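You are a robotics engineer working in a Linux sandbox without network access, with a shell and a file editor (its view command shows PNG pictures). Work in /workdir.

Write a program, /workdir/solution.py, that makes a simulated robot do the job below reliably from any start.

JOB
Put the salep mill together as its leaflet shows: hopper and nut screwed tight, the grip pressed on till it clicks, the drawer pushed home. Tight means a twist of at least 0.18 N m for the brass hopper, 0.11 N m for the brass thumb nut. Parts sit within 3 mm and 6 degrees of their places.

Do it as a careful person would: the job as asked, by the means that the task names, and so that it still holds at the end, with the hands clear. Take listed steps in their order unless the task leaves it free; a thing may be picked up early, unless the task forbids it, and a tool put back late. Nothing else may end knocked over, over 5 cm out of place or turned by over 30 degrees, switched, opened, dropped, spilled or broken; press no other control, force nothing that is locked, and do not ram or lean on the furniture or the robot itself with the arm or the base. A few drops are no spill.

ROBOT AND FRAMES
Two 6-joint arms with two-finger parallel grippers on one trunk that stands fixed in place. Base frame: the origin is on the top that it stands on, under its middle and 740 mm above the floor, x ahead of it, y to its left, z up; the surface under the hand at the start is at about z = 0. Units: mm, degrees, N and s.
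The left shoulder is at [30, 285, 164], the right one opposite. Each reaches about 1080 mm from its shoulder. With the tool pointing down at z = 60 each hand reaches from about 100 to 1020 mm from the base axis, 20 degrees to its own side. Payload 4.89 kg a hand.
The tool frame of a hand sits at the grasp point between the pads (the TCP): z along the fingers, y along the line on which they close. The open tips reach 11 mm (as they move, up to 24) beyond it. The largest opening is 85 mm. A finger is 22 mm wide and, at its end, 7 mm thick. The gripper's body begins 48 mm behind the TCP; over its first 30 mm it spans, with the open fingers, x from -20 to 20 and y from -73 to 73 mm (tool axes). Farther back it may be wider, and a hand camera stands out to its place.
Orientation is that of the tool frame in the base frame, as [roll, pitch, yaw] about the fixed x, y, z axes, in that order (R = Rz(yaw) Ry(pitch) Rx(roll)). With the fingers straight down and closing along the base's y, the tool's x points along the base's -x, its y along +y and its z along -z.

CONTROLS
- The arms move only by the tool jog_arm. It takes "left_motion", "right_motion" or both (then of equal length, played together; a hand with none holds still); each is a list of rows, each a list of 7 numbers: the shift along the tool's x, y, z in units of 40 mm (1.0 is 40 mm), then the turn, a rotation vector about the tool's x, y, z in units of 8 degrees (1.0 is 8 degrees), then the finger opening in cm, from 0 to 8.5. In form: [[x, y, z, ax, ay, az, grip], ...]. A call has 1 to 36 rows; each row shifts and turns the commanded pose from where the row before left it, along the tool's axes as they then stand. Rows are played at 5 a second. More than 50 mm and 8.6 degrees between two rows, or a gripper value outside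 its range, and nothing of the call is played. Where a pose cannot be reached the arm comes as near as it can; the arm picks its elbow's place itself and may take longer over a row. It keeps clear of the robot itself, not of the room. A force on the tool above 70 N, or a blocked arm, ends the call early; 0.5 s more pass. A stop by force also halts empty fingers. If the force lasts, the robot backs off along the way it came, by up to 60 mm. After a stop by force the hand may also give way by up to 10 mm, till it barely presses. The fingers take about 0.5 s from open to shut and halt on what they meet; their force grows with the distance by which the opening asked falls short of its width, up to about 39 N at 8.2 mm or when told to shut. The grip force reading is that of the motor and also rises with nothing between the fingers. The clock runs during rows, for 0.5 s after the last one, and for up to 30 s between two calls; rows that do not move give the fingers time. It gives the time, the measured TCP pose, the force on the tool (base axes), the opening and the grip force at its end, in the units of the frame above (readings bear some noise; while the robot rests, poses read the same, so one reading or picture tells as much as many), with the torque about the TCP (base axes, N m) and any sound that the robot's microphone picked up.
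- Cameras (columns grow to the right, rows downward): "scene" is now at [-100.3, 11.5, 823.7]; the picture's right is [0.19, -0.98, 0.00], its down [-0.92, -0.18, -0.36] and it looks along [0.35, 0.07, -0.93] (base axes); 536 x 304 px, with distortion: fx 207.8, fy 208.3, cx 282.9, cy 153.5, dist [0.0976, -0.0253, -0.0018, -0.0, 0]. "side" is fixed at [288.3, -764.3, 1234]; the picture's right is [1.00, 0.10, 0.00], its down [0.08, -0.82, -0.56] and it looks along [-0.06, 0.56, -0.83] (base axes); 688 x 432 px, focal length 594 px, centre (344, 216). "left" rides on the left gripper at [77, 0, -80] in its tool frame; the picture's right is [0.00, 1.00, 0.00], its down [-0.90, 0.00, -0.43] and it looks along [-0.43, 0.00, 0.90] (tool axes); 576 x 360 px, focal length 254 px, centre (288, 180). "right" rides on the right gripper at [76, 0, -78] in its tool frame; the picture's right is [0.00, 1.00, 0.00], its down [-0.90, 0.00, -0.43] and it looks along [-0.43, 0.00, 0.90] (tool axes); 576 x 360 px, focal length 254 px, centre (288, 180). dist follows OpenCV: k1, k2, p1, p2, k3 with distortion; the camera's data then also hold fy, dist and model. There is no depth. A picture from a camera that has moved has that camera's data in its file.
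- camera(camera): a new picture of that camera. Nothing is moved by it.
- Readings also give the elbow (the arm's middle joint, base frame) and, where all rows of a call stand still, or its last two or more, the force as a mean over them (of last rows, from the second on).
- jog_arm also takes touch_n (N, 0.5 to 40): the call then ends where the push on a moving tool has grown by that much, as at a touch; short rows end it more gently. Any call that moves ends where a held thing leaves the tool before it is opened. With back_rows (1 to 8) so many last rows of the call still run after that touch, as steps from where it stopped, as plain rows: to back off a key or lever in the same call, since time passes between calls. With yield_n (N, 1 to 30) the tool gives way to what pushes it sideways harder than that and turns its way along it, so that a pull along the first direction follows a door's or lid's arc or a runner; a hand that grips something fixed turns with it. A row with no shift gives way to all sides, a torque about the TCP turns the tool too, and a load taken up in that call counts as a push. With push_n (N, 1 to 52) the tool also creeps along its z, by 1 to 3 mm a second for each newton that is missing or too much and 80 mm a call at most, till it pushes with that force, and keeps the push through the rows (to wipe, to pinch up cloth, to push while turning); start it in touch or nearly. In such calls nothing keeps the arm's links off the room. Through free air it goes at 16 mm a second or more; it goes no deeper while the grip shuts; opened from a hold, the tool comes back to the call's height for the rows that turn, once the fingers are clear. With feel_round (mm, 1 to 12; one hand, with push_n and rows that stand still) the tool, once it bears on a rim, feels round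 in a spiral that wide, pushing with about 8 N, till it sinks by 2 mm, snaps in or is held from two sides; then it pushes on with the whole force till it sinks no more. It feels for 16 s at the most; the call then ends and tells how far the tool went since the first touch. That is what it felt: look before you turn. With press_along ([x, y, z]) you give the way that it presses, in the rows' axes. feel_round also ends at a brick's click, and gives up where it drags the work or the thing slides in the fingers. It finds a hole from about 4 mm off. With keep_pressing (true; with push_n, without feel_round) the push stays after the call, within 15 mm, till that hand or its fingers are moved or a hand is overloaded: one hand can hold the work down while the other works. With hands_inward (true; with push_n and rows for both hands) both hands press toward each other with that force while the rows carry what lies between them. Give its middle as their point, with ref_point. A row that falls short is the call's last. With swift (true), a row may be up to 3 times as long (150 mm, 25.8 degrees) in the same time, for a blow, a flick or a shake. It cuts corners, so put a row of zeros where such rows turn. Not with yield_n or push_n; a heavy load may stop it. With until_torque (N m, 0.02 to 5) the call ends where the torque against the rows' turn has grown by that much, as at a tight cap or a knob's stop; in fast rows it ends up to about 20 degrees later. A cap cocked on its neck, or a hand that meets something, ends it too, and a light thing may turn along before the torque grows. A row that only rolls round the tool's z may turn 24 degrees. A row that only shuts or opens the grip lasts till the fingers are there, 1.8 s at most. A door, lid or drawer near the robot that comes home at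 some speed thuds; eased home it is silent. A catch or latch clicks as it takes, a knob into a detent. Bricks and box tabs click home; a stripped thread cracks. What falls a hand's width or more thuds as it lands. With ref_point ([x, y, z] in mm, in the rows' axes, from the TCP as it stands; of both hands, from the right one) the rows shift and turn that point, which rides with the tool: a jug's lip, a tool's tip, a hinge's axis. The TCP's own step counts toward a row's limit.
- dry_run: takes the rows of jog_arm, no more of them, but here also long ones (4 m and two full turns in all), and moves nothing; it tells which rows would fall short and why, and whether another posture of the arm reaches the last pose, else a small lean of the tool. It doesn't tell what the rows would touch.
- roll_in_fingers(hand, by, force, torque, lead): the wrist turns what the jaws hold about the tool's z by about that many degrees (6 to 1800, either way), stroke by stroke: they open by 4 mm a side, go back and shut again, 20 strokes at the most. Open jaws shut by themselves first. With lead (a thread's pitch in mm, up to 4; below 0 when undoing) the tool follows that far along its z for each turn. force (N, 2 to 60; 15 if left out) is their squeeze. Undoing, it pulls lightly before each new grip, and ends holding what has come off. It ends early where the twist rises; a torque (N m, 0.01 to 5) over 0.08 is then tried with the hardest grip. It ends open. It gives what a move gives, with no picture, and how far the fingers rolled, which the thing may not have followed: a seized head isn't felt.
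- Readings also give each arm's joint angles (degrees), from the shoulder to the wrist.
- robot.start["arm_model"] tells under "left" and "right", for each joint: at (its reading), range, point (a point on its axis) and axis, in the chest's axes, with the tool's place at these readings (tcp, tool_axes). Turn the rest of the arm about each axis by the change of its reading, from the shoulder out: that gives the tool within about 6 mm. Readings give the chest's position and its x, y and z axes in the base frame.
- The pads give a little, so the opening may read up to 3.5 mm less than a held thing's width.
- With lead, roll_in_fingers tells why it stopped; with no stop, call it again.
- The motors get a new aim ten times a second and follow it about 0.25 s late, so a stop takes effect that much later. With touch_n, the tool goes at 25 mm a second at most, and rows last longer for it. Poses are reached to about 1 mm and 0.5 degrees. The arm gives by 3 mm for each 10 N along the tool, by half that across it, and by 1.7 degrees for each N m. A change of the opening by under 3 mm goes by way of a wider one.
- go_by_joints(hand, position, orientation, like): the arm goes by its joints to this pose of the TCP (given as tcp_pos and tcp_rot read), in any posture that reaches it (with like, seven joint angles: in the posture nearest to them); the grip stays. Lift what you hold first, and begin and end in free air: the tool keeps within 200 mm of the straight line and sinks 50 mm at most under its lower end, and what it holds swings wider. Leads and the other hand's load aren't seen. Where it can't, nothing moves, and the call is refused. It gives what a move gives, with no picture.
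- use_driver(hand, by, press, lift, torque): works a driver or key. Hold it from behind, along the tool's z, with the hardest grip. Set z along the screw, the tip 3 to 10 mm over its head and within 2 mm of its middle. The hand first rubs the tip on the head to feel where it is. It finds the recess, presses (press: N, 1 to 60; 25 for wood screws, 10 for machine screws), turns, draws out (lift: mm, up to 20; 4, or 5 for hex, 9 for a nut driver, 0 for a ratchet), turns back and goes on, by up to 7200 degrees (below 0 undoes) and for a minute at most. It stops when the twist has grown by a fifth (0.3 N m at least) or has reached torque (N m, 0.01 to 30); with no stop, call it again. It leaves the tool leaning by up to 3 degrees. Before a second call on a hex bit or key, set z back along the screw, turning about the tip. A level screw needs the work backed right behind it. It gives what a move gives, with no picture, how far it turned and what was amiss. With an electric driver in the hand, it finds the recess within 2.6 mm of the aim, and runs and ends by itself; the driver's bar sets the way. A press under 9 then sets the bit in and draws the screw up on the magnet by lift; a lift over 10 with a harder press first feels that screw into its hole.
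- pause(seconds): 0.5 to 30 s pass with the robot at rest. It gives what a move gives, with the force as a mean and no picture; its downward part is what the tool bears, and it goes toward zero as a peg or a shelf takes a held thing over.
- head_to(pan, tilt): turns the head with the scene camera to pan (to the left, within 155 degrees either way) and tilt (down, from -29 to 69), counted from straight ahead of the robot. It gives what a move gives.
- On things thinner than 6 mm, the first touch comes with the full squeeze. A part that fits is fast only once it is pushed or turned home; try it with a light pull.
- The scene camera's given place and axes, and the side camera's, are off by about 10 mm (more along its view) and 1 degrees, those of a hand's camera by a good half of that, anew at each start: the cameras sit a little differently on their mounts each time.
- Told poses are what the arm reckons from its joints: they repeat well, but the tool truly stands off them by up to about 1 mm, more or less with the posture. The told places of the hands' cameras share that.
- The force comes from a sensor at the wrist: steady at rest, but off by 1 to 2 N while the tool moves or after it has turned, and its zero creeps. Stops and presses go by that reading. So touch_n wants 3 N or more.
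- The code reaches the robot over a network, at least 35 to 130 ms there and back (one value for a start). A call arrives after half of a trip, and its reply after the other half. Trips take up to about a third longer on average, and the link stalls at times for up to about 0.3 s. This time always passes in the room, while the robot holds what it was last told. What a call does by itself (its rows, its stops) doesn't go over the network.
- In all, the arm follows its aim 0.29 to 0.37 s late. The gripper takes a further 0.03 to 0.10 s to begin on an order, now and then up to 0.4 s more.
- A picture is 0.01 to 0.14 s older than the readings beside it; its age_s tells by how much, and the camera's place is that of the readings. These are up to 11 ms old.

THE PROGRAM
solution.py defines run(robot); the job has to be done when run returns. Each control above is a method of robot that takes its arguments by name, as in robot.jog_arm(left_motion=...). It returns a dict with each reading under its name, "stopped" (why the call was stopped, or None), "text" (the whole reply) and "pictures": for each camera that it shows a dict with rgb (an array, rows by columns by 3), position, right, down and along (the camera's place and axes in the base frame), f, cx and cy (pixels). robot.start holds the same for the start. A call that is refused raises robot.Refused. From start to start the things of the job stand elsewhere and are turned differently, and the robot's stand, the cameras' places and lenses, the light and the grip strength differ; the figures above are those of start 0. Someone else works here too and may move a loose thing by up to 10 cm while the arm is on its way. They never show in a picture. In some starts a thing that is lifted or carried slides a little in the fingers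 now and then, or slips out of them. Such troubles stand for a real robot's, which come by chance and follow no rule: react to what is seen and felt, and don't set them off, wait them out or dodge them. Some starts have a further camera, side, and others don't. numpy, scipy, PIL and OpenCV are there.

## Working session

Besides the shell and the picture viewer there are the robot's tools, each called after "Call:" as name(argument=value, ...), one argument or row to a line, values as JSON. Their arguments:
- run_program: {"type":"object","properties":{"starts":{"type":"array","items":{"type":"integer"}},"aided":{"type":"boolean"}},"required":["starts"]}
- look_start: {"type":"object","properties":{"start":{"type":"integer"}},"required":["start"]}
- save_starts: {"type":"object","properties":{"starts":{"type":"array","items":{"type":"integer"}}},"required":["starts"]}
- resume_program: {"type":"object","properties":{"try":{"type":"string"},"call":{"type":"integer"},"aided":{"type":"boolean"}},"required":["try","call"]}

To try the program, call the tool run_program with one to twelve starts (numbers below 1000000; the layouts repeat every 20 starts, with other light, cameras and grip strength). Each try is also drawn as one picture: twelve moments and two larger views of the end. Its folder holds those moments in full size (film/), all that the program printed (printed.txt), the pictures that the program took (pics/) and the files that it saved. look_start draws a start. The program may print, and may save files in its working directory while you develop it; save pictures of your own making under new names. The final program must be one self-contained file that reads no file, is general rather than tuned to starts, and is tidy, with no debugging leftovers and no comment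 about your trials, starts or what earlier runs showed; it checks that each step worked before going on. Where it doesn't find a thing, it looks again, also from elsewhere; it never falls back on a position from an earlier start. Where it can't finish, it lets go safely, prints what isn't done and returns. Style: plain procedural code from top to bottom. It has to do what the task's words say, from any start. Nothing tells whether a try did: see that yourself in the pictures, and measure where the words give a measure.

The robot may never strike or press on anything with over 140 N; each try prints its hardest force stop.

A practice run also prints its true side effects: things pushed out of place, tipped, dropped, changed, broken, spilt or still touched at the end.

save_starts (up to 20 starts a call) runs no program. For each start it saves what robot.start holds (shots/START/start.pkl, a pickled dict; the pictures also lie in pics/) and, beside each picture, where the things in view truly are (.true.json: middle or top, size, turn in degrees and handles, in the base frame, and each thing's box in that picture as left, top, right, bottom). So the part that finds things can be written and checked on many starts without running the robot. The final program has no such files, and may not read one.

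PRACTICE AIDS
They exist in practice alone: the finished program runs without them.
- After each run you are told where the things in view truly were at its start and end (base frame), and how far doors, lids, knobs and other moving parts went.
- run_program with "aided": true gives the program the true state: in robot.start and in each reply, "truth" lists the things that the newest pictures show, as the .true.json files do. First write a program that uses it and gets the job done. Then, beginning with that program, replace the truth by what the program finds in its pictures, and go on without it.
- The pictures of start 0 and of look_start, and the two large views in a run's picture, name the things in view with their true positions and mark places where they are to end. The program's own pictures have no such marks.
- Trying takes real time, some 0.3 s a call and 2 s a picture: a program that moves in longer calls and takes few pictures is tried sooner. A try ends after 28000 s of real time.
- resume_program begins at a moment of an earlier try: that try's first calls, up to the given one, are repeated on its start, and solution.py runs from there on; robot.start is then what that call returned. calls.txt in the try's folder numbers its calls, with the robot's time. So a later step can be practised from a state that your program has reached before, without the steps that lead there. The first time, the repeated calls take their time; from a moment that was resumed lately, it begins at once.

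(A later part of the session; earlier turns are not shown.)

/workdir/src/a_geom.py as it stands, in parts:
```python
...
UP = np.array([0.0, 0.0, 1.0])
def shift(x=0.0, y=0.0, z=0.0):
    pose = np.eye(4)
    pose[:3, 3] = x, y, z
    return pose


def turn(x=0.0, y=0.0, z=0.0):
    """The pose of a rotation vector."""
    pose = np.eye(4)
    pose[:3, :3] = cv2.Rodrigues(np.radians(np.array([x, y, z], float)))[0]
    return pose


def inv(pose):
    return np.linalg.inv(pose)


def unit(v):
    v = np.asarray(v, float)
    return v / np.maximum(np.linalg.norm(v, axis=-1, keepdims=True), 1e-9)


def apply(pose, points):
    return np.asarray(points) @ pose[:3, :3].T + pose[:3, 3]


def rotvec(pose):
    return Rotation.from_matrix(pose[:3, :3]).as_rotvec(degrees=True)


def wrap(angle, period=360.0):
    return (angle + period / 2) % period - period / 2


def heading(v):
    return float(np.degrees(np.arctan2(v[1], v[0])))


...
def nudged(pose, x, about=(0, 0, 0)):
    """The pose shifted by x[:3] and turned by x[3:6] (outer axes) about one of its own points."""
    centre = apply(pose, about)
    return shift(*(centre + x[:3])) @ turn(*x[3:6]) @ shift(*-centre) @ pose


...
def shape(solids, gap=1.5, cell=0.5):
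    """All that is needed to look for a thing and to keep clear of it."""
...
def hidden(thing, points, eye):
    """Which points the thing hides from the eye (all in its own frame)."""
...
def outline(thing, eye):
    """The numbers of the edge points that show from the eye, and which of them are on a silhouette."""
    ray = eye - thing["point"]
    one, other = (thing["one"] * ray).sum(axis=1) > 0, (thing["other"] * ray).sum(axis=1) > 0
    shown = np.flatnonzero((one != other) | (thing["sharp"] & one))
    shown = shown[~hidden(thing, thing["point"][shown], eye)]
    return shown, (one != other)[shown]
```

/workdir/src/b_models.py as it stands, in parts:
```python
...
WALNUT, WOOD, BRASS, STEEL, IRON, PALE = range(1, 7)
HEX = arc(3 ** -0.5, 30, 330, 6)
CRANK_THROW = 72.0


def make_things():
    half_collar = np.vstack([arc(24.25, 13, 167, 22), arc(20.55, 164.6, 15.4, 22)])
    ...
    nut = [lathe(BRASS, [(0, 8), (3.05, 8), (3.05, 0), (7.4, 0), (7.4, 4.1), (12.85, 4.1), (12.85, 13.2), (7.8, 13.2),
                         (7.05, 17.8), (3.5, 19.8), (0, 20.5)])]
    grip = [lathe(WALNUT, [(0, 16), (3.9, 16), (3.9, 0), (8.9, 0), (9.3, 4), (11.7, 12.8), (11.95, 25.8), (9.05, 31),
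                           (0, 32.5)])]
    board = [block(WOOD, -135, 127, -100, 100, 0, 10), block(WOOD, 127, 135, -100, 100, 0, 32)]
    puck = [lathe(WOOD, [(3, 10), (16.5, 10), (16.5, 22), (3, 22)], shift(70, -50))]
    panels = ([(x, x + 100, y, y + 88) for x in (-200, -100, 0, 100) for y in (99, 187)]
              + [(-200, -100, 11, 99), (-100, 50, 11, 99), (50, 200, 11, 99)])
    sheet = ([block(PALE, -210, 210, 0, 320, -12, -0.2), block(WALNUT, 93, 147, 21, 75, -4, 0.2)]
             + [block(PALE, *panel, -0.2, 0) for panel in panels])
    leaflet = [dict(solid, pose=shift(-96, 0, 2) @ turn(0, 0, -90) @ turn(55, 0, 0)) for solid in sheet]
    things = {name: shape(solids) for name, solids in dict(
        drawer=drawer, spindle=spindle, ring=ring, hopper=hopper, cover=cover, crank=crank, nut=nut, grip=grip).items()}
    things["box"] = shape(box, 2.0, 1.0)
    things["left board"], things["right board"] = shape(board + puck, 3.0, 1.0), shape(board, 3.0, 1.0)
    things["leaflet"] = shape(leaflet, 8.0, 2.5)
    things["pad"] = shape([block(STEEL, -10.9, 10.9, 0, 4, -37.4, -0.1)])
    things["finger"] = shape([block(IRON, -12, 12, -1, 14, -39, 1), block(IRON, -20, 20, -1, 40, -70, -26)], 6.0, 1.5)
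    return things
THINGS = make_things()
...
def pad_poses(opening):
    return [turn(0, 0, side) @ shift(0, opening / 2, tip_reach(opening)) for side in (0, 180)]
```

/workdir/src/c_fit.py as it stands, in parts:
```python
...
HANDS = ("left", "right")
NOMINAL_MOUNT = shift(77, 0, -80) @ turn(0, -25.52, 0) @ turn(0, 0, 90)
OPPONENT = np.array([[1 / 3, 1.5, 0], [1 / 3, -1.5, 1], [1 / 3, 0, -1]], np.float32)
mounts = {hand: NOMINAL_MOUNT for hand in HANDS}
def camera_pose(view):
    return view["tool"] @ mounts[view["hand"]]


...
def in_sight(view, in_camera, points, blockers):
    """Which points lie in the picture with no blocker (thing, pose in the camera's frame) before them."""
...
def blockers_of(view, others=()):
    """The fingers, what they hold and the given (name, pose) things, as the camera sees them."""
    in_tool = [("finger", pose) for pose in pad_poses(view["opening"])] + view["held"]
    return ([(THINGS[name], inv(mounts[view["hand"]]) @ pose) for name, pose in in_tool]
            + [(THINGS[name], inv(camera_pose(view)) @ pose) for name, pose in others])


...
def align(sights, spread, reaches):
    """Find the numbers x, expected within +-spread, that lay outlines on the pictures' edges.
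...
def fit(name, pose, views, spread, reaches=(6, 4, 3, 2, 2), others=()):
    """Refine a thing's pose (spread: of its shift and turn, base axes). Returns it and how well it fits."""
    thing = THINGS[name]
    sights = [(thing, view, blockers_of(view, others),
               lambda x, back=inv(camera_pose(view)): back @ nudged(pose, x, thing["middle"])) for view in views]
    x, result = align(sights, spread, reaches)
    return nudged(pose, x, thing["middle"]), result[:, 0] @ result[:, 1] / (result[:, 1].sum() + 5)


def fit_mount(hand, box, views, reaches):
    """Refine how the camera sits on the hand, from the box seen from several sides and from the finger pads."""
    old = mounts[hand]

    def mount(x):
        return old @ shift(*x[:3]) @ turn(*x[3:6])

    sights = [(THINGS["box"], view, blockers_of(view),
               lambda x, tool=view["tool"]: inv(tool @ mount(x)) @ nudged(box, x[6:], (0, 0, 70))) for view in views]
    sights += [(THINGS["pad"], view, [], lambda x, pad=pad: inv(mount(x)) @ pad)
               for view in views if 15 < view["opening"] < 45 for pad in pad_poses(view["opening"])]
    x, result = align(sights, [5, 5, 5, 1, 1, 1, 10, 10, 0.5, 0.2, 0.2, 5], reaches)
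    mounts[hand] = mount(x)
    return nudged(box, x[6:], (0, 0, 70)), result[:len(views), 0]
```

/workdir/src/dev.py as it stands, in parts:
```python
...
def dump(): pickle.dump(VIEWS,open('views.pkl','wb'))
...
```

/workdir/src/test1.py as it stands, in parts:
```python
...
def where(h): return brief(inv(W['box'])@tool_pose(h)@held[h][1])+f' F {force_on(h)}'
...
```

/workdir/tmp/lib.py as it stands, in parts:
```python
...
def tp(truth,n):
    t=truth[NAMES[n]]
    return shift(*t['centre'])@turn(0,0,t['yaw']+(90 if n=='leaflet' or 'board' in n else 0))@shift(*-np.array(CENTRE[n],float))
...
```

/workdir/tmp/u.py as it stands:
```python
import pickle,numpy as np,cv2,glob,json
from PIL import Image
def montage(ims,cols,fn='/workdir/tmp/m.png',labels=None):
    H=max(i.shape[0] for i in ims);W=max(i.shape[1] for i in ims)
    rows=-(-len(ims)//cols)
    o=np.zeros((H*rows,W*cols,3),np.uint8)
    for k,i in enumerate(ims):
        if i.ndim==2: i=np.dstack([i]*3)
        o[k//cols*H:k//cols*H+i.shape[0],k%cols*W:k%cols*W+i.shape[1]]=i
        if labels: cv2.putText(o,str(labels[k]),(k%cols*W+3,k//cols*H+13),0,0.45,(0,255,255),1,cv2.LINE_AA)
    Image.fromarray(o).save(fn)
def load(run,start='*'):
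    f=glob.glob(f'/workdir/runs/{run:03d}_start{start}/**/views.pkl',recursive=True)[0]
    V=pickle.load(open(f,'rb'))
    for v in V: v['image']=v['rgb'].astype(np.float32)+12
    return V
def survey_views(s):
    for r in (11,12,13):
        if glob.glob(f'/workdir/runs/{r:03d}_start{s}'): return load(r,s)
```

```bash
cd /workdir && sed -i 's/turn(55, 0, 0)/turn(60, 0, 0)/; s/block(PALE, -210, 210, 0, 320/block(PALE, -210, 210, 0, 304/' src/b_models.py && mv src/d_motion.py src/old_motion.py && cat > src/d_find.py <<'E'


# ---------------------------------------------------------------- finding things in the pictures

DIRECTIONS = 12
SHADES = {  # ranges of brightness, warmth and redness, against the white of the table
    WALNUT: [(-2.0, -0.6), (0.12, 0.8), (0.035, 0.3)], WOOD: [(-1.4, 0.1), (0.38, 0.82), (-0.06, 0.06)],
    BRASS: [(-2.0, 1.0), (0.8, 4.0), (-1.0, -0.02)], STEEL: [(-1.4, -0.2), (-0.2, 0.42), (-0.06, 0.05)],
    IRON: [(-4.0, -0.75), (-0.3, 0.18), (-0.1, 0.06)], PALE: [(-0.8, 1.0), (-0.12, 0.16), (-0.05, 0.04)]}


def clues(view):
    """Two stacks of maps: how plainly an edge of each direction passes by, and how much a pixel is of each stuff."""
    if "clues" not in view:
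        tones = np.log(cv2.GaussianBlur(view["image"], (0, 0), 0.9))
        du, dv = (cv2.Sobel(tones @ OPPONENT, -1, k, 1 - k) / 8 for k in (1, 0))
        uu, uv, vv = ((a * b).sum(axis=2) for a, b in ((du, du), (du, dv), (dv, dv)))
        power, angle = np.hypot(uu - vv, 2 * uv), np.arctan2(2 * uv, uu - vv)
        plain = power / (power + 0.02 ** 2) * (power / (cv2.dilate(power, np.ones((3, 3))) + 1e-9))
        edges = [cv2.GaussianBlur(cv2.dilate(plain * np.exp(3.5 * (np.cos(angle - 2 * np.pi * k / DIRECTIONS) - 1)),
                                             np.ones((3, 3))), (0, 0), 1.0) for k in range(DIRECTIONS)]
        pixels = tones[::4, ::4].reshape(-1, 3)
        tones -= np.median(pixels[pixels[:, 2] >= np.percentile(pixels[:, 2], 85)], axis=0)
        tones = tones @ np.array([[0, 1, 0.64], [1, 0, -1], [0, -1, 0.36]], np.float32)
        stuffs = [np.clip(np.minimum(tones - low, high - tones) / [0.4, 0.14, 0.04] + 0.5, 0, 1).prod(axis=2)
                  for low, high in (np.transpose(SHADES[stuff]) for stuff in sorted(SHADES))]
        view["clues"] = (np.array([e - cv2.blur(e, (25, 25)) for e in edges], np.float16), np.array(stuffs, np.float16))
    return view["clues"]


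def thinned(items, count):
    return items[np.linspace(0, len(items) - 1, count).astype(int)]


@functools.lru_cache(maxsize=None)
def sketch(name, direction):
    """The numbers of a few edge points and skin points that show from a direction."""
    thing, eye = THINGS[name], THINGS[name]["middle"] + 350 * unit(direction)
    skin = np.random.default_rng(0).permutation(len(thing["skin"]))[:120]
    return thinned(outline(thing, eye)[0], 64), thinned(skin[~hidden(thing, thing["skin"][skin], eye)], 24)


def read_maps(view, maps, layers, points):
    """What the maps hold where points (camera's frame) show, and whether they do."""
    u, v = ((points[..., k] / np.maximum(points[..., 2], 1) * view["f"] + (view["centre"][k] + 0.5)).astype(np.int32)
            for k in (0, 1))
    shown = (u >= 0) & (u < maps.shape[2]) & (v >= 0) & (v < maps.shape[1])
    pixel = np.where(shown, v * maps.shape[2] + u, 0)
    shown &= open_pixels(view).ravel()[pixel]
    return maps.ravel()[pixel + layers * maps[0].size].astype(np.float32) * shown, shown


def open_pixels(view):
    """Where the fingers and what they hold leave the picture free."""
    if "open" not in view:
        rows, columns = view["image"].shape[:2]
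        v, u = np.mgrid[4:rows:8, 4:columns:8]
        far = 400 * np.c_[(np.c_[u.ravel(), v.ravel()] - 0.5 - view["centre"]) / view["f"], np.ones(u.size)]
        free = in_sight(view, np.eye(4), far, blockers_of(view)).reshape(u.shape)
        view["open"] = np.kron(ndimage.binary_erosion(free, border_value=1), np.ones((8, 8), bool))
    return view["open"]


def likeness(name, stances, spots, views, others):
    """How much the pictures look like the thing, for each stance (rows) shifted to each of some near spots."""
    thing, sums = THINGS[name], np.zeros((4, len(stances), len(spots)))
    middles = spots + apply(stances[0], thing["middle"])
    for view in views:
        back = inv(camera_pose(view))
        free = in_sight(view, back, middles, blockers_of(view, others)) | (thing["radius"] > 100)
        if not free.any():
            continue
        poses = back @ shift(*spots.mean(axis=0)) @ stances
        ways = np.rint(4 * unit(inv(poses)[:, :3, 3] - thing["middle"])).astype(int)
        lines, dots = map(np.array, zip(*[sketch(name, tuple(way)) for way in ways]))
        point, along, skin = (p @ poses[:, :3, :3].transpose(0, 2, 1)
                              for p in (thing["point"][lines], thing["along"][lines], thing["skin"][dots]))
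        normal = np.cross(point + poses[:, None, :3, 3], along)
        layer = np.rint(np.arctan2(normal[..., 1], normal[..., 0]) / np.pi * DIRECTIONS).astype(np.int32) % DIRECTIONS
        moved = poses[:, None, None, :3, 3] + ((spots[free] - spots.mean(axis=0)) @ back[:3, :3].T)[:, None]
        for k, (layers, p) in enumerate(((layer, point), (thing["stuff"][dots].astype(np.int32) - 1, skin))):
            found = read_maps(view, clues(view)[k], layers[:, None], p[:, None].astype(np.float32) + moved.astype(np.float32))
            sums[2 * k:2 * k + 2, :, free] += np.mean(found, axis=3)
    return sums[0] / (sums[1] + 0.3) * (0.25 + sums[2] / (sums[3] + 0.1))


def likely_spots(name, height, views, near, pitch):
    """The spots of the table where the pictures show the colour of the thing at a height."""
    spots = np.mgrid[0:680:pitch, -520:580:pitch, 0:1].reshape(3, -1).T.astype(float)
    if near is not None:
        spots = spots[np.linalg.norm(spots[:, :2] - near[0][:2], axis=1) < near[1]]
    stuff = int(np.bincount(THINGS[name]["stuff"]).argmax())
    share, count = np.sum([read_maps(view, clues(view)[1], stuff - 1, apply(inv(camera_pose(view)), spots + height * UP))
                           for view in views], axis=0)
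    return spots[(count > 0) & (share >= 0.35 * count)]


def guesses(name, stances, views, others, near=None, count=5):
    """The likeliest poses of a thing, by a sweep of its stances over the table (or near a point)."""
    large = THINGS[name]["radius"] > 100
    stances = np.array(stances)
    spots = likely_spots(name, apply(stances[0], THINGS[name]["middle"])[2] + 4, views, near, 6 if large else 4)
    spots = spots if large else np.vstack([spots, spots + 10 * UP])
    tiles = (spots[:, :2] // 90) @ [1, 100]
    found = []
    for tile in np.unique(tiles):
        here = spots[tiles == tile]
        scores = likeness(name, stances, here, views, others)
        for _ in range(3):
            stance, spot = np.unravel_index(scores.argmax(), scores.shape)
            found.append((scores[stance, spot], shift(*here[spot]) @ stances[stance]))
            alike = np.abs(stances[:, :3, :3] - stances[stance, :3, :3]).max(axis=(1, 2)) < 0.6
            scores[np.ix_(alike, np.linalg.norm(here - here[spot], axis=1) < 18)] = -1
    found.sort(key=lambda guess: -guess[0])
    return [guess for guess in found[:count] if guess[0] > 0.5 * found[0][0] > 0]
E
sed -i '1i import functools\n' src/a_geom.py
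cat > tmp/cal.py <<'E'
exec(open('/workdir/tmp/lib.py').read())
import time
def fit_mount(hand, box, views, reaches, pads):
    old = mounts[hand]
    def mount(x):
        return old @ shift(*x[:3]) @ turn(*x[3:6])
    sights = [(THINGS["box"], view, blockers_of(view),
               lambda x, tool=view["tool"]: inv(tool @ mount(x)) @ nudged(box, x[6:], (0, 0, 70))) for view in views]
    sights += [(THINGS["pad"], view, [], lambda x, pad=pad: inv(mount(x)) @ pad)
               for view in views if pads for pad in pad_poses(view["opening"])]
    x, result = align(sights, [3, 3, 5, .5, .5, .5, 10, 10, 0.02, 0.02, 0.02, 5], reaches)
    mounts[hand] = mount(x)
    return nudged(box, x[6:], (0, 0, 70)), result[:, 0]
out={}
for s in range(20):
    V=survey_views(s)[:16];t=time.time()
    for h in HANDS:
        mounts[h]=NOMINAL_MOUNT
        W=[v for v in V if v['hand']==h];B=tp(W[-1]['truth'],'box')
        G=guesses('box',[turn(0,0,a) for a in range(0,90,6)],W[1:5],[])
        b=G[0][1];line=f"{h[0]} {G[0][0]:.2f} {(b-B)[:2,3]} {wrap(heading((inv(B)@b)[:3,0]),90):.0f}"
        b=b@turn(0,0,-90*round(heading((inv(B)@b)[:3,0])/90))
        b,sc=fit_mount(h,b,W[1:],(24,16,12,8,6,4),False)
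        b,sc=fit_mount(h,b,W[1:],(8,6,4,3,2,2),False)
        m=inv(NOMINAL_MOUNT)@mounts[h]
        # where do the pads appear now
        v=W[-1];x,r=align([(THINGS['pad'],v,[],lambda x,pad=pad:inv(mounts[h])@shift(*x)@pad) for v in W for pad in pad_poses(v['opening'])],[2,2,2],(6,4,3,2,2))
        line+=f" {m[:3,3].round(1)} {rotvec(m).round(1)} {sc[2:].round(1)} {(b-B)[:3,3].round(1)} pads {x.round(1)} {r[:,0].mean():.2f}"
        print(s,line,round(time.time()-t))
    out[s]=dict(mounts)
pickle.dump(out,open('/workdir/tmp/mounts.pkl','wb'))
E
python3 tmp/cal.py
```

```text
0 l 0.05 [ 317. -160.] -34 [ 8.3 -6.7 -7.2] [-0.7 -0.5 -1.9] [0.  0.2 0.2 0.2 0.2] [ 331.4 -159.1    0. ] pads [ 0.6 -0.3 -0.3] 0.20 4
0 r 0.08 [ 389. -112.] 14 [-10.   -2.1   0.8] [0.9 1.3 0.9] [0.  0.3 0.4 0.  0.1] [ 380.  -119.9    0. ] pads [0.7 0.4 0. ] 0.17 7
1 l 0.05 [176.  34.] -16 [-0.7 10.5  1.7] [ 2.1 -0.3 -0.1] [0.1 0.2 0.2 0.2 0.1] [177.3  34.4  -0. ] pads [ 1.3 -0.5 -2.1] 0.24 3
1 r 0.05 [ 56. -50.] 38 [-3.3  0.1  2.9] [ 0.4  0.5 -0.1] [0.2 0.2 0.2 0.2 0.2] [ 58.6 -47.7   0. ] pads [-2.   1.2  2.3] 0.39 6
2 l 0.04 [ 377. -129.] -16 [-2.1  2.4 11.3] [ 1.   0.1 -1.4] [0.2 0.2 0.2 0.2 0.1] [ 370.8 -111.1    0. ] pads [0.3 0.8 0. ] 0.29 4
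2 r 0.06 [ 353. -159.] 32 [2.5 2.2 8.6] [-0.1  0.8  0.5] [0.  0.2 0.1 0.  0.1] [ 343.8 -163.9    0. ] pads [-0.3 -0.6  0.5] 0.38 7
3 l 0.05 [298. 160.] -4 [ -2.3   6.9 -13.4] [ 1.9  1.  -3. ] [0.  0.2 0.3 0.  0.2] [306.2 176.9  -0. ] pads [ 0.5 -0.5  0.1] 0.23 3
3 r 0.05 [370. 172.] 32 [ 0.7  0.4 -8.8] [ 0.3  0.7 -0.1] [0.  0.2 0.2 0.  0. ] [367.9 181.1  -0. ] pads [ 3.  -0.2 -1.1] 0.33 6
4 l 0.06 [ 374. -168.] 34 [-2.   1.8 -1.6] [-1.2  0.3  0.1] [0.  0.3 0.2 0.  0. ] [ 374.  -167.4   -0. ] pads [ 1.3 -0.5 -0.9] 0.31 3
4 r 0.06 [344. 186.] 22 [ 0.   2.4 -3.1] [-1.   0.2  0.2] [0.  0.1 0.1 0.  0. ] [343.9 194.5  -0. ] pads [-0.2 -0.1 -0.3] 0.22 6
5 l 0.06 [268.  35.] -17 [-3.8 18.2 -9.1] [ 3.5  1.2 -1.6] [0.1 0.2 0.1 0.2 0.1] [276.8  46.3  -0. ] pads [ 0.  -0.9  0.8] 0.25 3
5 r 0.05 [298. 131.] -41 [ 2.3 -4.3 10.1] [-1.  -0.9  0.5] [0.  0.4 0.3 0.4 0.1] [289.8 123.1   0. ] pads [ 1.1 -0.3 -1.1] 0.30 6
6 l 0.06 [ 211. -128.] -33 [-3.7 -3.6 -6.3] [ 0.   0.7 -0.4] [0.1 0.2 0.2 0.1 0.1] [ 215.1 -133.4   -0. ] pads [ 1.6 -0.2 -0.3] 0.28 3
6 r 0.07 [199.  94.] -45 [ 7.7  7.2 -5.4] [ 0.9 -1.2 -0.3] [0.2 0.3 0.3 0.3 0.2] [205.5  96.5  -0. ] pads [-0.9  0.5 -1.7] 0.28 6
7 l 0.05 [ 214. -301.] -39 [-0.6 -2.6 26.7] [ 0.7  1.5 -0. ] [0.1 0.2 0.1 0.1 0. ] [ 206.6 -260.9    0. ] pads [ 0.4 -0.6  0.6] 0.30 3
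7 r 0.06 [250. -43.] 3 [  3.7   7.6 -20.4] [ 0.9 -1.   2.2] [0.2 0.2 0.2 0.2 0.2] [269.3 -54.8  -0. ] pads [-2.5 -0.8  1.3] 0.30 6
8 l 0.05 [ 265. -164.] -26 [ -0.3 -10.9 -10.5] [-0.2 -0.1  0.2] [0.3 0.2 0.3 0.2 0.2] [ 273.1 -168.4    0. ] pads [ 2.8 -0.9 -3.3] 0.34 3
8 r 0.06 [247.  40.] 28 [ 7.6  3.5 -6.8] [ 0.5 -1.7  0.9] [0.4 0.3 0.2 0.3 0.2] [255.4  36.3  -0. ] pads [ 0.1 -0.6  0.2] 0.29 6
9 l 0.05 [ 304. -170.] -45 [-3.8  7.  -3.1] [-0.8  0.2  0.7] [0.  0.  0.  0.  0.1] [ 314.9 -175.1   -0. ] pads [ 0.7  0.1 -0.4] 0.19 3
9 r 0.05 [340. -98.] -9 [-2.4  3.  -3.8] [ 0.1 -0.9 -0.3] [0.2 0.2 0.2 0.2 0.2] [350.  -92.6  -0. ] pads [ 1.7  0.2 -2.5] 0.33 6
10 l 0.05 [ 280. -281.] -36 [-1.3 -1.7  0.5] [-0.1  0.9 -1.1] [0.  0.3 0.7 0.1 0. ] [ 286.4 -266.9    0. ] pads [-0.3  0.8 -1.1] 0.33 3
10 r 0.04 [232.  49.] 0 [ 6.1 -3.7 -5.2] [-1.  -0.5 -0.6] [0.2 0.1 0.1 0.2 0.1] [235.9  52.4  -0. ] pads [ 3.6  0.  -1.3] 0.29 6
11 l 0.05 [ 336. -269.] -36 [0.4 4.3 6.2] [-0.2  0.  -0.2] [0.  0.2 0.  0.  0. ] [ 340.7 -261.5    0. ] pads [-2.6 -0.4  3.7] 0.35 3
11 r 0.07 [168.  97.] 42 [4.3 3.9 6.7] [0.8 0.4 0.8] [0.1 0.3 0.1 0.1 0.1] [170.3  97.9   0. ] pads [-0.1  0.7 -1.1] 0.36 7
12 l 0.06 [387. 156.] -7 [ 1.3  7.9 -4. ] [ 1.8 -0.5 -1.2] [0.  0.3 0.  0.  0.1] [386.4 167.3  -0. ] pads [ 0.1  1.3 -1.4] 0.36 4
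12 r 0.06 [345. 228.] -43 [ 0.4 -4.2 -3.7] [ 0.5  0.2 -0.2] [0.  0.2 0.  0.  0. ] [332.9 221.4   0. ] pads [ 1.4  0.4 -0.1] 0.25 8
13 l 0.07 [ 472. -114.] -6 [-0.8  1.6  4.4] [-1.   0.1  0.2] [0.3 0.2 0.2 0.1 0. ] [ 485.  -116.2    0. ] pads [-0.2 -0.6 -0.5] 0.40 4
13 r 0.05 [328. 150.] -24 [  1.5 -10.1  -4. ] [-0.6  0.2  0.2] [0.4 0.2 0.2 0.  0.3] [326.9 154.4   0. ] pads [ 0.2  0.5 -0.3] 0.31 7
14 l 0.06 [-231.  183.] -14 [ 1.   1.7 -7.6] [-0.1 -0.9 -0.3] [0.4 0.1 0.  0.  0.3] [-230.8  188.    -0. ] pads [ 1.5 -0.3 -1.8] 0.26 3
14 r 0.05 [ 261. -171.] -8 [ 1.7  0.4 -2.5] [ 1.3 -0.6  1.1] [0.4 0.2 0.2 0.1 0.5] [ 264.1 -177.2   -0. ] pads [ 2.   0.3 -0.2] 0.27 6
15 l 0.06 [ 275. -167.] 39 [-1.7  3.2  9.5] [-0.3  1.2  1.3] [0.4 0.3 0.  0.2 0.1] [ 272.7 -148.3    0. ] pads [-2.7  0.4  1.8] 0.27 3
15 r 0.05 [ 395. -131.] 9 [-2.7  3.9  3.2] [0.9 0.  0.1] [0.2 0.2 0.  0.  0.1] [ 391.9 -131.3   -0. ] pads [-1.8 -0.2 -0.4] 0.30 6
16 l 0.06 [433. 122.] -16 [ 9.7 -5.8  0.7] [ 0.4 -0.7 -1. ] [0.  0.2 0.  0.  0.1] [440.3 128.1   0. ] pads [-1.1  0.4  0.4] 0.15 3
16 r 0.08 [241. 110.] 32 [ 1.7  8.9 -6.4] [ 1.3 -0.8 -0.4] [0.  0.  0.3 0.1 0.2] [248.3 112.1  -0. ] pads [ 3.3  0.2 -2.7] 0.23 7
17 l 0.06 [367. 419.] 42 [ 2.5 -1.6 -8. ] [-1.5 -0.5 -2.2] [0.1 0.  0.  0.1 0. ] [373.1 430.   -0. ] pads [-1.7 -0.9  0.4] 0.24 3
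17 r 0.06 [ 373. -133.] -36 [ 2.2  5.8 12.9] [0.6 1.3 0.7] [0.5 0.2 0.2 0.3 0.1] [ 349.4 -132.7    0. ] pads [-2.7  0.5  0.6] 0.24 6
18 l 0.05 [ 220. -270.] -37 [-0.7  0.9  4.8] [0.4 0.4 1. ] [0.  0.1 0.2 0.1 0. ] [ 213.4 -267.7    0. ] pads [-1.  -0.1 -0.1] 0.30 3
18 r 0.05 [256.  12.] 35 [ -8.4 -11.5   6.7] [-1.9  1.3 -1.2] [0.2 0.3 0.2 0.2 0.1] [247.9  18.9   0. ] pads [-4.5  0.5  2.9] 0.24 6
19 l 0.05 [ 304. -184.] -26 [  6.8  -6.9 -10. ] [-0.6 -0.7 -0.6] [0.  0.2 0.3 0.  0.3] [ 311.2 -190.4   -0. ] pads [0.7 0.2 0. ] 0.26 3
19 r 0.07 [ 292. -136.] 16 [-3.4  2.8 -1.6] [ 1.  -0.5  2.8] [0.  0.3 0.3 0.  0.1] [ 297.8 -146.8   -0. ] pads [ 2.4 -0.7 -1.3] 0.29 5
```

```bash
cd /workdir && python3 - <<'E'
s=open('src/d_find.py').read()
s=s.replace("""    stuff = int(np.bincount(THINGS[name]["stuff"]).argmax())
""","""    thing = THINGS[name]
    stuff = int(np.bincount(thing["stuff"][thing["skin"][:, 2] > thing["middle"][2] * 0.6]).argmax())
""")
open('src/d_find.py','w').write(s)
s=open('tmp/cal.py').read()
s=s.replace("""{m[:3,3].round(1)} {rotvec(m).round(1)} {sc[2:].round(1)}""","""{sc[4:].min():.2f}""").replace("[:3,3].round(1)} pads","[:2,3].round(1)} pads").replace("print(s,line,round(time.time()-t))","print(s,line,end='\\n' if h=='right' else ' | ')")
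open('tmp/cal.py','w').write(s)
E
python3 tmp/cal.py
```

```text
0 l 0.14 [-1. -4.] -4 0.74 [-0.3 -0.5] pads [ 0.1  0.  -0.2] 0.63 | 0 r 0.07 [ 383. -112.] 14 0.10 [ 383.5 -121.8] pads [-0.8  0.4  0.6] 0.17
1 l 0.19 [ 2. -2.] 2 0.63 [-0.2 -0.3] pads [ 0.1 -0.  -1. ] 0.61 | 1 r 0.11 [-4.  4.] 2 0.69 [-1.  -0.4] pads [ 0.4 -0.  -1.1] 0.63
2 l 0.05 [ 317. -117.] -4 0.16 [ 330.7 -130.6] pads [-0.5  0.7 -1.9] 0.29 | 2 r 0.08 [-1. -9.] 2 0.65 [0.6 0.1] pads [ 0.4 -0.2 -0.7] 0.64
3 l 0.10 [-2.  4.] 2 0.69 [-0.3  0.5] pads [ 0.8 -0.2 -0.9] 0.63 | 3 r 0.12 [-2.  4.] 2 0.59 [ 0.4 -0.2] pads [ 1.5  0.1 -1.5] 0.61
4 l 0.07 [8. 0.] -2 0.70 [-0.2  0.3] pads [ 0.1  0.  -0.8] 0.67 | 4 r 0.06 [ 422. -174.] -14 0.00 [ 421.1 -182.8] pads [ 0.5 -0.5 -0.3] 0.30
5 l 0.05 [ 256. -151.] -17 0.14 [ 274.1 -159.3] pads [ 0.3  0.6 -3.2] 0.48 | 5 r 0.07 [  4. -13.] 1 0.68 [ 0.6 -0.2] pads [ 0.   0.  -0.2] 0.65
6 l 0.10 [-11.   4.] -3 0.59 [-0.2  0. ] pads [ 0.2  0.1 -1. ] 0.56 | 6 r 0.12 [ 7. -2.] -3 0.68 [-0.2  0.1] pads [ 0.2 -0.1  0. ] 0.67
7 l 0.07 [ 4. -1.] -3 0.64 [ 0.3 -0.5] pads [ 0.2  0.3 -0.3] 0.62 | 7 r 0.12 [-8. -7.] -3 0.57 [-0.4 -0.9] pads [ 1.2  0.3 -2. ] 0.60
8 l 0.06 [19. 10.] 4 0.27 [22.3  6.3] pads [ 0.1  0.2 -0.4] 0.66 | 8 r 0.13 [ 1. -2.] 4 0.75 [-0.   0.1] pads [-0.1 -0.1 -0.3] 0.68
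9 l 0.09 [4. 4.] 3 0.51 [-0.2 -0.9] pads [ 1.1 -0.3 -1.3] 0.55 | 9 r 0.05 [  4. -20.] 3 0.23 [  4.7 -15.8] pads [ 4.  -0.3 -1.8] 0.38
10 l 0.05 [22. 13.] 0 0.23 [21.4  8.3] pads [-4.4 -0.4  3.1] 0.26 | 10 r 0.17 [4. 1.] 0 0.53 [-0.8  0.1] pads [ 1.  -0.1 -1.5] 0.56
11 l 0.07 [-18.   1.] 0 0.18 [-11.9   2.7] pads [ 2.1 -0.3 -2.2] 0.38 | 11 r 0.13 [ 0. -5.] 0 0.65 [-0.1 -0.1] pads [ 0.1  0.  -0.5] 0.63
12 l 0.14 [3. 6.] -1 0.58 [-0.6 -0.3] pads [ 1.   0.1 -1.4] 0.57 | 12 r 0.11 [-9. -6.] -1 0.70 [-0.3 -0.4] pads [ 0.2 -0.3 -0.2] 0.64
13 l 0.05 [4. 0.] 6 0.66 [-0.5 -0. ] pads [ 0.5 -0.  -0.5] 0.66 | 13 r 0.08 [4. 0.] 0 0.65 [-0.1  0.1] pads [ 0.   0.2 -0.4] 0.66
14 l 0.11 [-3. -9.] -2 0.66 [0.2 0. ] pads [ 0.2  0.1 -0.5] 0.64 | 14 r 0.10 [-3. -3.] -2 0.61 [0.4 0.2] pads [ 1.6 -0.  -2.1] 0.58
15 l 0.09 [5. 1.] 3 0.59 [-1.2 -0.7] pads [ 1.4 -0.3 -0.9] 0.59 | 15 r 0.09 [ 5. -5.] -3 0.57 [-0.6 -0.1] pads [ 0.8 -0.1 -1. ] 0.62
16 l 0.14 [1. 2.] 2 0.53 [ 0.2 -0.2] pads [ 0.7  0.  -1. ] 0.56 | 16 r 0.16 [-5.  2.] -4 0.69 [ 0.3 -0.2] pads [ 0.4  0.1 -0.8] 0.64
17 l 0.13 [  1. -13.] 0 0.65 [-0.3  0.3] pads [ 0.7  0.2 -1.1] 0.60 | 17 r 0.10 [-5.  5.] 0 0.54 [-0.2 -0.1] pads [ 0.6  0.1 -1.3] 0.58
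18 l 0.12 [4. 0.] -1 0.70 [-0.  0.] pads [ 0.   0.3 -0.3] 0.65 | 18 r 0.17 [-2.  0.] -1 0.68 [-0.2 -0.1] pads [ 0.4 -0.1 -1.1] 0.65
19 l 0.08 [-2.  8.] 10 0.61 [0.1 0.3] pads [ 1.2  0.1 -1.4] 0.62 | 19 r 0.06 [-26.   8.] -2 0.31 [-26.4   7.1] pads [-0.7 -0.3  0. ] 0.54
```

```bash
cd /workdir && python3 - <<'E'
s=open('src/c_fit.py').read()
i=s.index('def fit_mount')
s=s[:i]+'''def fit_mount(hand, box, views, reaches):
    """Refine how the camera sits on the hand, from the box seen from several sides. Returns the box and its fits."""
    old = mounts[hand]

    def mount(x):
        return old @ shift(*x[:3]) @ turn(*x[3:6])

    sights = [(THINGS["box"], view, blockers_of(view),
               lambda x, tool=view["tool"]: inv(tool @ mount(x)) @ nudged(box, x[6:])) for view in views]
    x, result = align(sights, [3, 3, 5, 0.5, 0.5, 0.5, 10, 10, 0.01, 0.01, 0.01, 5], reaches)
    mounts[hand] = mount(x)
    return nudged(box, x[6:]), result[:, 0]
'''
open('src/c_fit.py','w').write(s)
s=open('src/d_find.py').read()
s=s.replace("return [guess for guess in found[:count] if guess[0] > 0.5 * found[0][0] > 0]","return [pose for score, pose in found[:count] if score > 0.55 * found[0][0] > 0]")
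s+='''

def stances_of(name, leans):
    """The thing resting on the table with its middle over the origin: in the given leans and every heading."""
    thing, poses = THINGS[name], []
    for lean in leans:
        lowest = apply(turn(*lean), thing["point"])[:, 2].min()
        if thing["radius"] > 150:
            yaws = range(-30, 31, 3)
        elif name == "box":
            yaws = range(0, 90, 6)
        else:
            yaws = [0] if name in ROUND and abs(turn(*lean)[2, 2]) > 0.99 else range(0, 360, 10)
        poses += [turn(0, 0, yaw) @ shift(*-apply(turn(*lean), thing["middle"])[:2], -lowest) @ turn(*lean) for yaw in yaws]
    return poses


def colour_match(name, pose, views, others):
    """The share of the thing's visible skin that has its colour in the pictures."""
    thing, sums = THINGS[name], np.zeros(2)
    for view in views:
        in_camera = inv(camera_pose(view)) @ pose
        dots = sketch(name, tuple(np.rint(4 * unit(inv(in_camera)[:3, 3] - thing["middle"])).astype(int)))[1]
        dots = dots[in_sight(view, in_camera, thing["skin"][dots], blockers_of(view, others))]
        sums += np.sum(read_maps(view, clues(view)[1], thing["stuff"][dots].astype(int) - 1,
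                                 apply(in_camera, thing["skin"][dots])), axis=1)
    return sums[0] / (sums[1] + 1)
'''
open('src/d_find.py','w').write(s)
s=open('src/b_models.py').read()
s=s.replace("CRANK_THROW = 72.0\n","""CRANK_THROW = 72.0
PARTS = ("drawer", "spindle", "ring", "hopper", "cover", "crank", "nut", "grip")
ROUND = ("spindle", "ring", "hopper", "cover", "nut", "grip")
""")
open('src/b_models.py','w').write(s)
E
cat > tmp/cal.py <<'E'
exec(open('/workdir/tmp/lib.py').read())
import time
def one(v,near=None):
    R=[fit('box',g,[v],[10,10,15,.5,.5,5],(10,7,5,3,2,2)) for g in guesses('box',stances_of('box',[(0,0,0)]),[v],[],near,3)]
    R=[(p,sc*colour_match('box',p,[v],[])) for p,sc in R]
    return max(R,key=lambda r:r[1],default=(None,0))
out={}
for s in range(20):
    V=survey_views(s)[:16];t=time.time()
    for h in HANDS:
        mounts[h]=NOMINAL_MOUNT
        W=[v for v in V if v['hand']==h];B=tp(W[-1]['truth'],'box')
        R=[one(v) for v in W[1:5]]
        ok=[p is not None and np.linalg.norm((p-B)[:2,3])<25 for p,sc in R]
        b,sc=max(R,key=lambda r:r[1]);line=f"{sc:.2f}/{max([0]+[r[1] for r,o in zip(R,ok) if not o]):.2f} {(b-B)[:2,3].round()}"
        R=[one(v,(b[:3,3],50)) for v in W[5:]]
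        A=np.vstack([np.c_[np.eye(3)[:,:2],-v['tool'][:3,:3]] for v in W[5:]]);x=np.linalg.lstsq(A,np.hstack([p[:3,3] for p,sc in R]),rcond=None)[0]
        mounts[h]=shift(*x[2:])@mounts[h];b=shift(*x[:2])@turn(0,0,heading(R[1][0][:3,0]))
        b=b@turn(0,0,-90*round(heading((inv(B)@b)[:3,0])/90))
        b,sc=fit_mount(h,b,W[1:],(10,8,6,4,3,2,2,2))
        F=[fit('box',b@turn(0,0,a),W[1:],[.1]*6,(2,))[1] for a in(0,90,180,270)]
        line+=f" {min(r[1] for r in R):.2f} {sc[4:].min():.2f} {(b-B)[:2,3].round(1)} {np.round(np.array(F[1:])-F[0],2)}"
        print(s,line,end='\n' if h=='right' else ' | ')
    out[s]=dict(mounts)
pickle.dump(out,open('/workdir/tmp/mounts.pkl','wb'))
E
time python3 tmp/cal.py
```

```text
0 0.58/0.06 [-2.  3.] 0.14 0.19 [ 14.4 -11.1] [0.02 0.02 0.02] | 0 0.56/0.24 [13. -5.] 0.12 0.25 [ 13.7 -21.5] [-0.  0.  0.]
1 0.55/0.19 [-1. -2.] 0.11 0.15 [17.6 20.9] [ 0.    0.   -0.01] | 1 0.51/0.14 [1. 4.] 0.17 0.24 [22.9 -6.2] [-0.02 -0.02 -0.02]
2 0.61/0.24 [ 5. -6.] 0.22 0.21 [10.5 -5.2] [0.01 0.01 0.02] | 2 0.43/0.12 [ 3. -6.] 0.20 0.20 [  5.6 -16.8] [-0.    0.01  0.  ]
3 0.49/0.18 [2. 2.] 0.15 0.11 [28.2 -2. ] [-0.01 -0.   -0.01] | 3 0.47/0.14 [1. 4.] 0.14 0.21 [ 18.  -16.5] [-0.01 -0.02  0.01]
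4 0.55/0.28 [ 2. -5.] 0.26 0.34 [ 6.3 -9.5] [ 0.   -0.01  0.01] | 4 0.51/0.25 [ 7. -5.] 0.18 0.23 [ 23.6 -24.7] [0.   0.   0.02]
5 0.47/0.13 [3. 0.] 0.10 0.10 [ 15.4 -13.2] [-0.03 -0.   -0.03] | 5 0.54/0.13 [ 6. -9.] 0.14 0.26 [ 26.5 -13.4] [ 0.01 -0.01  0.01]
6 0.55/0.18 [-12.   4.] 0.09 0.19 [ 7.8 -2.4] [-0.    0.    0.01] | 6 0.53/0.18 [ 6. -3.] 0.13 0.22 [12.7  2.4] [-0.01  0.01 -0.01]
7 0.56/0.11 [-12.  -4.] 0.10 0.19 [2.7 2.2] [-0.01 -0.    0.  ] | 7 0.45/0.21 [0. 0.] 0.19 0.31 [ 14.  -12.3] [-0.   -0.01 -0.01]
8 0.55/0.24 [-2. -2.] 0.15 0.18 [ 13.4 -21.4] [-0.02 -0.02 -0.02] | 8 0.44/0.14 [ 8. -0.] 0.28 0.20 [  4.  -10.9] [ 0.02 -0.01 -0.01]
9 0.46/0.17 [2. 1.] 0.11 0.11 [33.3 11.2] [-0.01  0.   -0.01] | 9 0.53/0.19 [ 4. -1.] 0.18 0.24 [8.1 6.4] [0.03 0.   0.01]
10 0.53/0.24 [-7.  4.] 0.12 0.20 [-12.7 -22.4] [0.   0.01 0.  ] | 10 0.41/0.09 [4. 3.] 0.11 0.23 [-0.5 -7.5] [-0.01 -0.01 -0.02]
11 0.43/0.10 [ 1. -3.] 0.10 0.12 [3.7 6.4] [-0.01 -0.   -0.01] | 11 0.57/0.10 [-4. -4.] 0.22 0.18 [  4.4 -12.5] [0.   0.02 0.  ]
12 0.43/0.00 [ 5. -1.] 0.11 0.13 [26.2  6.3] [ 0.02 -0.    0.  ] | 12 0.49/0.32 [-10.  -4.] 0.20 0.21 [ -9.3 -10.8] [0.01 0.01 0.01]
13 0.60/0.18 [ 6. -2.] 0.15 0.24 [11.5  2.4] [-0.03 -0.02 -0.02] | 13 0.49/0.21 [1. 6.] 0.19 0.35 [11.3 -8.5] [-0.01 -0.   -0.02]
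14 0.56/0.20 [4. 4.] 0.11 0.16 [ 5.2 19.7] [-0.01 -0.   -0.  ] | 14 0.30/0.08 [-7. -1.] 0.18 0.23 [13.3 -9.7] [-0.01 -0.01 -0.02]
15 0.48/0.14 [ 2. -3.] 0.18 0.25 [2.9 2.2] [-0.02 -0.   -0.02] | 15 0.49/0.18 [ 1. -3.] 0.18 0.16 [ 0.8 -6.8] [-0.01  0.   -0.01]
16 0.45/0.23 [-1.  1.] 0.12 0.14 [9.1 1.4] [-0.   -0.01 -0.01] | 16 0.50/0.22 [-5.  2.] 0.22 0.28 [3.6 4.2] [-0.   -0.01 -0.01]
17 0.45/0.22 [  1. -11.] 0.17 0.16 [ -2. -17.] [-0.03 -0.02 -0.02] | 17 0.45/0.16 [-1.  1.] 0.21 0.18 [ 5.3 -7.4] [-0.02  0.01 -0.  ]
18 0.60/0.16 [-2. -4.] 0.11 0.20 [13.1 -4.2] [-0.01  0.01  0.  ] | 18 0.62/0.11 [-1. -2.] 0.19 0.14 [ -0.5 -16.7] [-0.01 -0.01 -0.02]
19 0.52/0.23 [-2. -0.] 0.16 0.19 [13.  -5.9] [-0.    0.03  0.02] | 19 0.49/0.30 [2. 0.] 0.17 0.18 [ 10.8 -14.8] [ 0.01 -0.    0.  ]
real	1m34.463s
user	1m35.276s
sys	0m0.512s
```

```bash
cd /workdir && python3 - <<'E'
s=open('src/d_find.py').read()
a=s.index('def clues');b=s.index('def thinned')
s=s[:a]+'''def clues(view, shrink=1):
    """Two stacks of maps: how plainly an edge of each direction passes by, and how much a pixel is of each stuff."""
    if shrink not in view["clues"]:
        small = cv2.resize(view["image"], None, fx=1 / shrink, fy=1 / shrink, interpolation=cv2.INTER_AREA)
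        tones = np.log(cv2.GaussianBlur(small, (0, 0), 0.9 if shrink == 1 else 0.6))
        du, dv = (cv2.Sobel(tones @ OPPONENT, -1, k, 1 - k) / 8 for k in (1, 0))
        uu, uv, vv = ((a * b).sum(axis=2) for a, b in ((du, du), (du, dv), (dv, dv)))
        power, angle = np.hypot(uu - vv, 2 * uv), np.arctan2(2 * uv, uu - vv)
        plain = power / (power + 0.02 ** 2) * (power / (cv2.dilate(power, np.ones((3, 3))) + 1e-9))
        edges = [cv2.GaussianBlur(cv2.dilate(plain * np.exp(3.5 * (np.cos(angle - 2 * np.pi * k / DIRECTIONS) - 1)),
                                             np.ones((3, 3))), (0, 0), 1.0) for k in range(DIRECTIONS)]
        pixels = tones[::3, ::3].reshape(-1, 3)
        tones -= np.median(pixels[pixels[:, 2] >= np.percentile(pixels[:, 2], 85)], axis=0)
        tones = tones @ np.array([[0, 1, 0.64], [1, 0, -1], [0, -1, 0.36]], np.float32)
        stuffs = [np.clip(np.minimum(tones - low, high - tones) / [0.4, 0.14, 0.04] + 0.5, 0, 1).prod(axis=2)
                  for low, high in (np.transpose(SHADES[stuff]) for stuff in sorted(SHADES))]
        view["clues"][shrink] = (np.array([e - cv2.blur(e, (25, 25)) for e in edges], np.float16),
                                 np.array(stuffs, np.float16))
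    return view["clues"][shrink]


def open_blocks(view):
    """Which blocks of 8 x 8 pixels the fingers and what they hold leave free."""
    if "open" not in view:
        v, u = np.mgrid[4:view["image"].shape[0]:8, 4:view["image"].shape[1]:8]
        far = 400 * np.c_[(np.c_[u.ravel(), v.ravel()] - 0.5 - view["centre"]) / view["f"], np.ones(u.size)]
        free = in_sight(view, np.eye(4), far, blockers_of(view)).reshape(u.shape)
        view["open"] = ndimage.binary_erosion(free, border_value=1)
    return view["open"]


def read_maps(view, maps, layers, points):
    """What the maps hold where points (camera's frame) show, and whether they do."""
    rows, columns = view["image"].shape[:2]
    u, v = ((points[..., k] / np.maximum(points[..., 2], 1) * view["f"] + float(view["centre"][k] + 0.5)).astype(np.int32)
            for k in (0, 1))
    shown = (u >= 0) & (u < columns) & (v >= 0) & (v < rows)
    u, v, shrink = u * shown, v * shown, rows // maps.shape[1]
    shown &= open_blocks(view)[v >> 3, u >> 3]
    return maps[layers, v // shrink, u // shrink].astype(np.float32) * shown, shown


'''+s[b:]
a=s.rindex('def read_maps');b=s.index('def likeness')
s=s[:a]+s[b:]
s=s.replace("""        for k, (layers, p) in""","""        pixel = np.linalg.norm(apply(poses[0], thing["middle"])) / view["f"]
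        maps = clues(view, int(np.clip(round((2.4 if thing["radius"] > 100 else 1.6) / pixel), 1, 4)))
        for k, (layers, p) in""").replace("clues(view)[k], layers","maps[k], layers")
open('src/d_find.py','w').write(s)
E
sed -i "s/v\['image'\]=v\['rgb'\].astype(np.float32)+12/v['image']=v['rgb'].astype(np.float32)+12;v['clues']={}/" tmp/u.py
time python3 tmp/cal.py
```

```text
0 0.58/0.05 [-2.  3.] 0.12 0.19 [10.8  5.3] [-0.02  0.01 -0.01] | 0 0.56/0.24 [13. -5.] 0.15 0.22 [11.6 -8.9] [-0.03 -0.01 -0.01]
1 0.55/0.20 [-1. -2.] 0.10 0.22 [19.2  1. ] [ 0.02 -0.01  0.02] | 1 0.51/0.14 [1. 4.] 0.17 0.18 [ 0.4 11.5] [0.01 0.   0.02]
2 0.61/0.10 [ 5. -6.] 0.25 0.17 [ 7.4 -7.5] [ 0.    0.   -0.01] | 2 0.43/0.12 [ 3. -6.] 0.13 0.19 [  1.9 -15.7] [-0.02 -0.01 -0.03]
3 0.49/0.09 [2. 2.] 0.13 0.25 [ 26.2 -25.8] [-0.   -0.01 -0.  ] | 3 0.47/0.16 [1. 4.] 0.13 0.18 [17.6 -9.6] [-0.01  0.01  0.  ]
4 0.55/0.25 [ 2. -5.] 0.23 0.25 [ 4.1 -4.3] [-0.   -0.02 -0.  ] | 4 0.51/0.25 [ 7. -5.] 0.23 0.29 [10.6  1.3] [-0.01 -0.03 -0.01]
5 0.47/0.13 [3. 0.] 0.10 0.16 [10.2 -7. ] [-0.01  0.01 -0.02] | 5 0.54/0.13 [ 6. -9.] 0.16 0.24 [17.   3.3] [ 0.01 -0.    0.01]
6 0.55/0.11 [-12.   4.] 0.09 0.15 [11.1  4.5] [-0.02 -0.01 -0.02] | 6 0.53/0.21 [ 6. -3.] 0.15 0.26 [  6.9 -14.1] [-0.02  0.01 -0.01]
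7 0.56/0.11 [-12.  -4.] 0.14 0.29 [-15.3  -1.7] [ 0.04 -0.    0.03] | 7 0.45/0.21 [0. 0.] 0.21 0.18 [-20.  -2.] [0.01 0.   0.02]
8 0.55/0.00 [-2. -2.] 0.14 0.15 [ 1.7 -9.2] [-0.01  0.02 -0.01] | 8 0.46/0.14 [-1. -6.] 0.19 0.26 [-13.4   1.6] [0.02 0.   0.01]
9 0.46/0.09 [2. 1.] 0.09 0.10 [11.2 17.4] [-0.   -0.   -0.01] | 9 0.53/0.10 [ 4. -1.] 0.16 0.19 [ -2.8 -17.3] [ 0.01 -0.01  0.  ]
10 0.53/0.00 [-7.  4.] 0.12 0.20 [14.7 13.7] [ 0.01  0.02 -0.  ] | 10 0.41/0.05 [4. 3.] 0.11 0.18 [-2.6 -3.3] [ 0.01  0.   -0.  ]
11 0.43/0.10 [ 1. -3.] 0.10 0.15 [-2.7  7.4] [ 0.01 -0.    0.  ] | 11 0.57/0.10 [-4. -4.] 0.16 0.13 [-11.6 -15.6] [ 0.    0.01 -0.  ]
12 0.43/0.00 [ 5. -1.] 0.10 0.17 [8.7 4.4] [-0.    0.01 -0.  ] | 12 0.49/0.33 [-10.  -4.] 0.23 0.21 [ -9.9 -10.9] [0.   0.01 0.01]
13 0.47/0.20 [ 6. -2.] 0.11 0.23 [ 19.3 -28. ] [-0.01 -0.01 -0.01] | 13 0.49/0.26 [1. 6.] 0.19 0.35 [11.2  5.7] [-0.01 -0.02 -0.02]
14 0.56/0.00 [4. 4.] 0.12 0.16 [-3.3 -8.6] [0.   0.01 0.01] | 14 0.30/0.06 [-7. -1.] 0.18 0.25 [10.8 -2.1] [-0.01  0.   -0.  ]
15 0.48/0.14 [ 2. -3.] 0.18 0.26 [3.  2.3] [-0.02 -0.   -0.02] | 15 0.49/0.18 [ 1. -3.] 0.18 0.16 [ 0.8 -6.8] [-0.01  0.   -0.01]
16 0.45/0.08 [-1.  1.] 0.11 0.10 [14.1 12.6] [-0.01 -0.01 -0.01] | 16 0.50/0.22 [-5.  2.] 0.11 0.19 [ 4.9 -5.6] [-0.04 -0.03 -0.04]
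17 0.45/0.22 [  1. -11.] 0.13 0.14 [ -0.8 -18.4] [-0.03 -0.02 -0.02] | 17 0.45/0.17 [-1.  1.] 0.12 0.11 [  4.7 -12.9] [-0.  0.  0.]
18 0.60/0.11 [-2. -4.] 0.13 0.30 [ 3.5 -5.1] [-0.02 -0.01 -0.01] | 18 0.62/0.10 [-1. -2.] 0.17 0.16 [-16.1  -8.9] [ 0.01 -0.    0.01]
19 0.52/0.16 [-2. -0.] 0.16 0.17 [ 1.2 -5.1] [ 0.01  0.   -0.01] | 19 0.49/0.11 [2. 0.] 0.18 0.17 [  9.8 -19. ] [0.01 0.01 0.  ]
real	1m46.106s
user	1m46.906s
sys	0m0.412s
```

```bash
cd /workdir && python3 - <<'E'
s=open('src/d_find.py').read()
a=s.index('def likely_spots');b=s.index('def guesses')
s=s[:a]+'''def likely_spots(name, height, views, near, pitch):
    """The spots of the table round which the pictures show the thing's main colour at a height."""
    thing, spots = THINGS[name], np.moveaxis(np.mgrid[0:680:pitch, -520:580:pitch, 0:1][..., 0], 0, -1).astype(float)
    stuff = int(np.bincount(thing["stuff"][thing["skin"][:, 2] > 0.6 * thing["middle"][2]]).argmax())
    share, count = np.sum([read_maps(view, clues(view)[1], stuff - 1, apply(inv(camera_pose(view)), spots + height * UP))
                           for view in views], axis=0)
    likely = ndimage.maximum_filter(share > 0.42 * count + 0.05, 1 + 2 * int(np.ceil(0.22 * min(thing["radius"], 110) / pitch)))
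    if near is not None:
        likely &= np.linalg.norm(spots[..., :2] - near[0][:2], axis=-1) < near[1]
    return spots[likely]


'''+s[b:]
open('src/d_find.py','w').write(s)
E
sed -i 's/for s in range(20):/for s in range(int(sys.argv[1])):/' tmp/cal.py; time python3 tmp/cal.py 3
```

```text
0 0.58/0.10 [-2.  3.] 0.37 0.75 [-0.4 -0.5] [-0.02 -0.01 -0.04] | 0 0.57/0.00 [13. -5.] 0.43 0.65 [-0.6 -0.4] [-0.02 -0.01 -0.02]
1 0.55/0.00 [-1. -2.] 0.35 0.63 [-0.2 -0.3] [-0.04  0.   -0.01] | 1 0.51/0.22 [1. 4.] 0.43 0.70 [-1.  -0.4] [-0.01  0.   -0.02]
2 0.61/0.10 [ 5. -6.] 0.51 0.68 [ 0. -0.] [-0.02 -0.02 -0.03] | 2 0.54/0.14 [ 2. -6.] 0.26 0.65 [0.6 0.1] [-0.03 -0.   -0.02]
real	0m16.224s
user	0m17.027s
sys	0m0.436s
```

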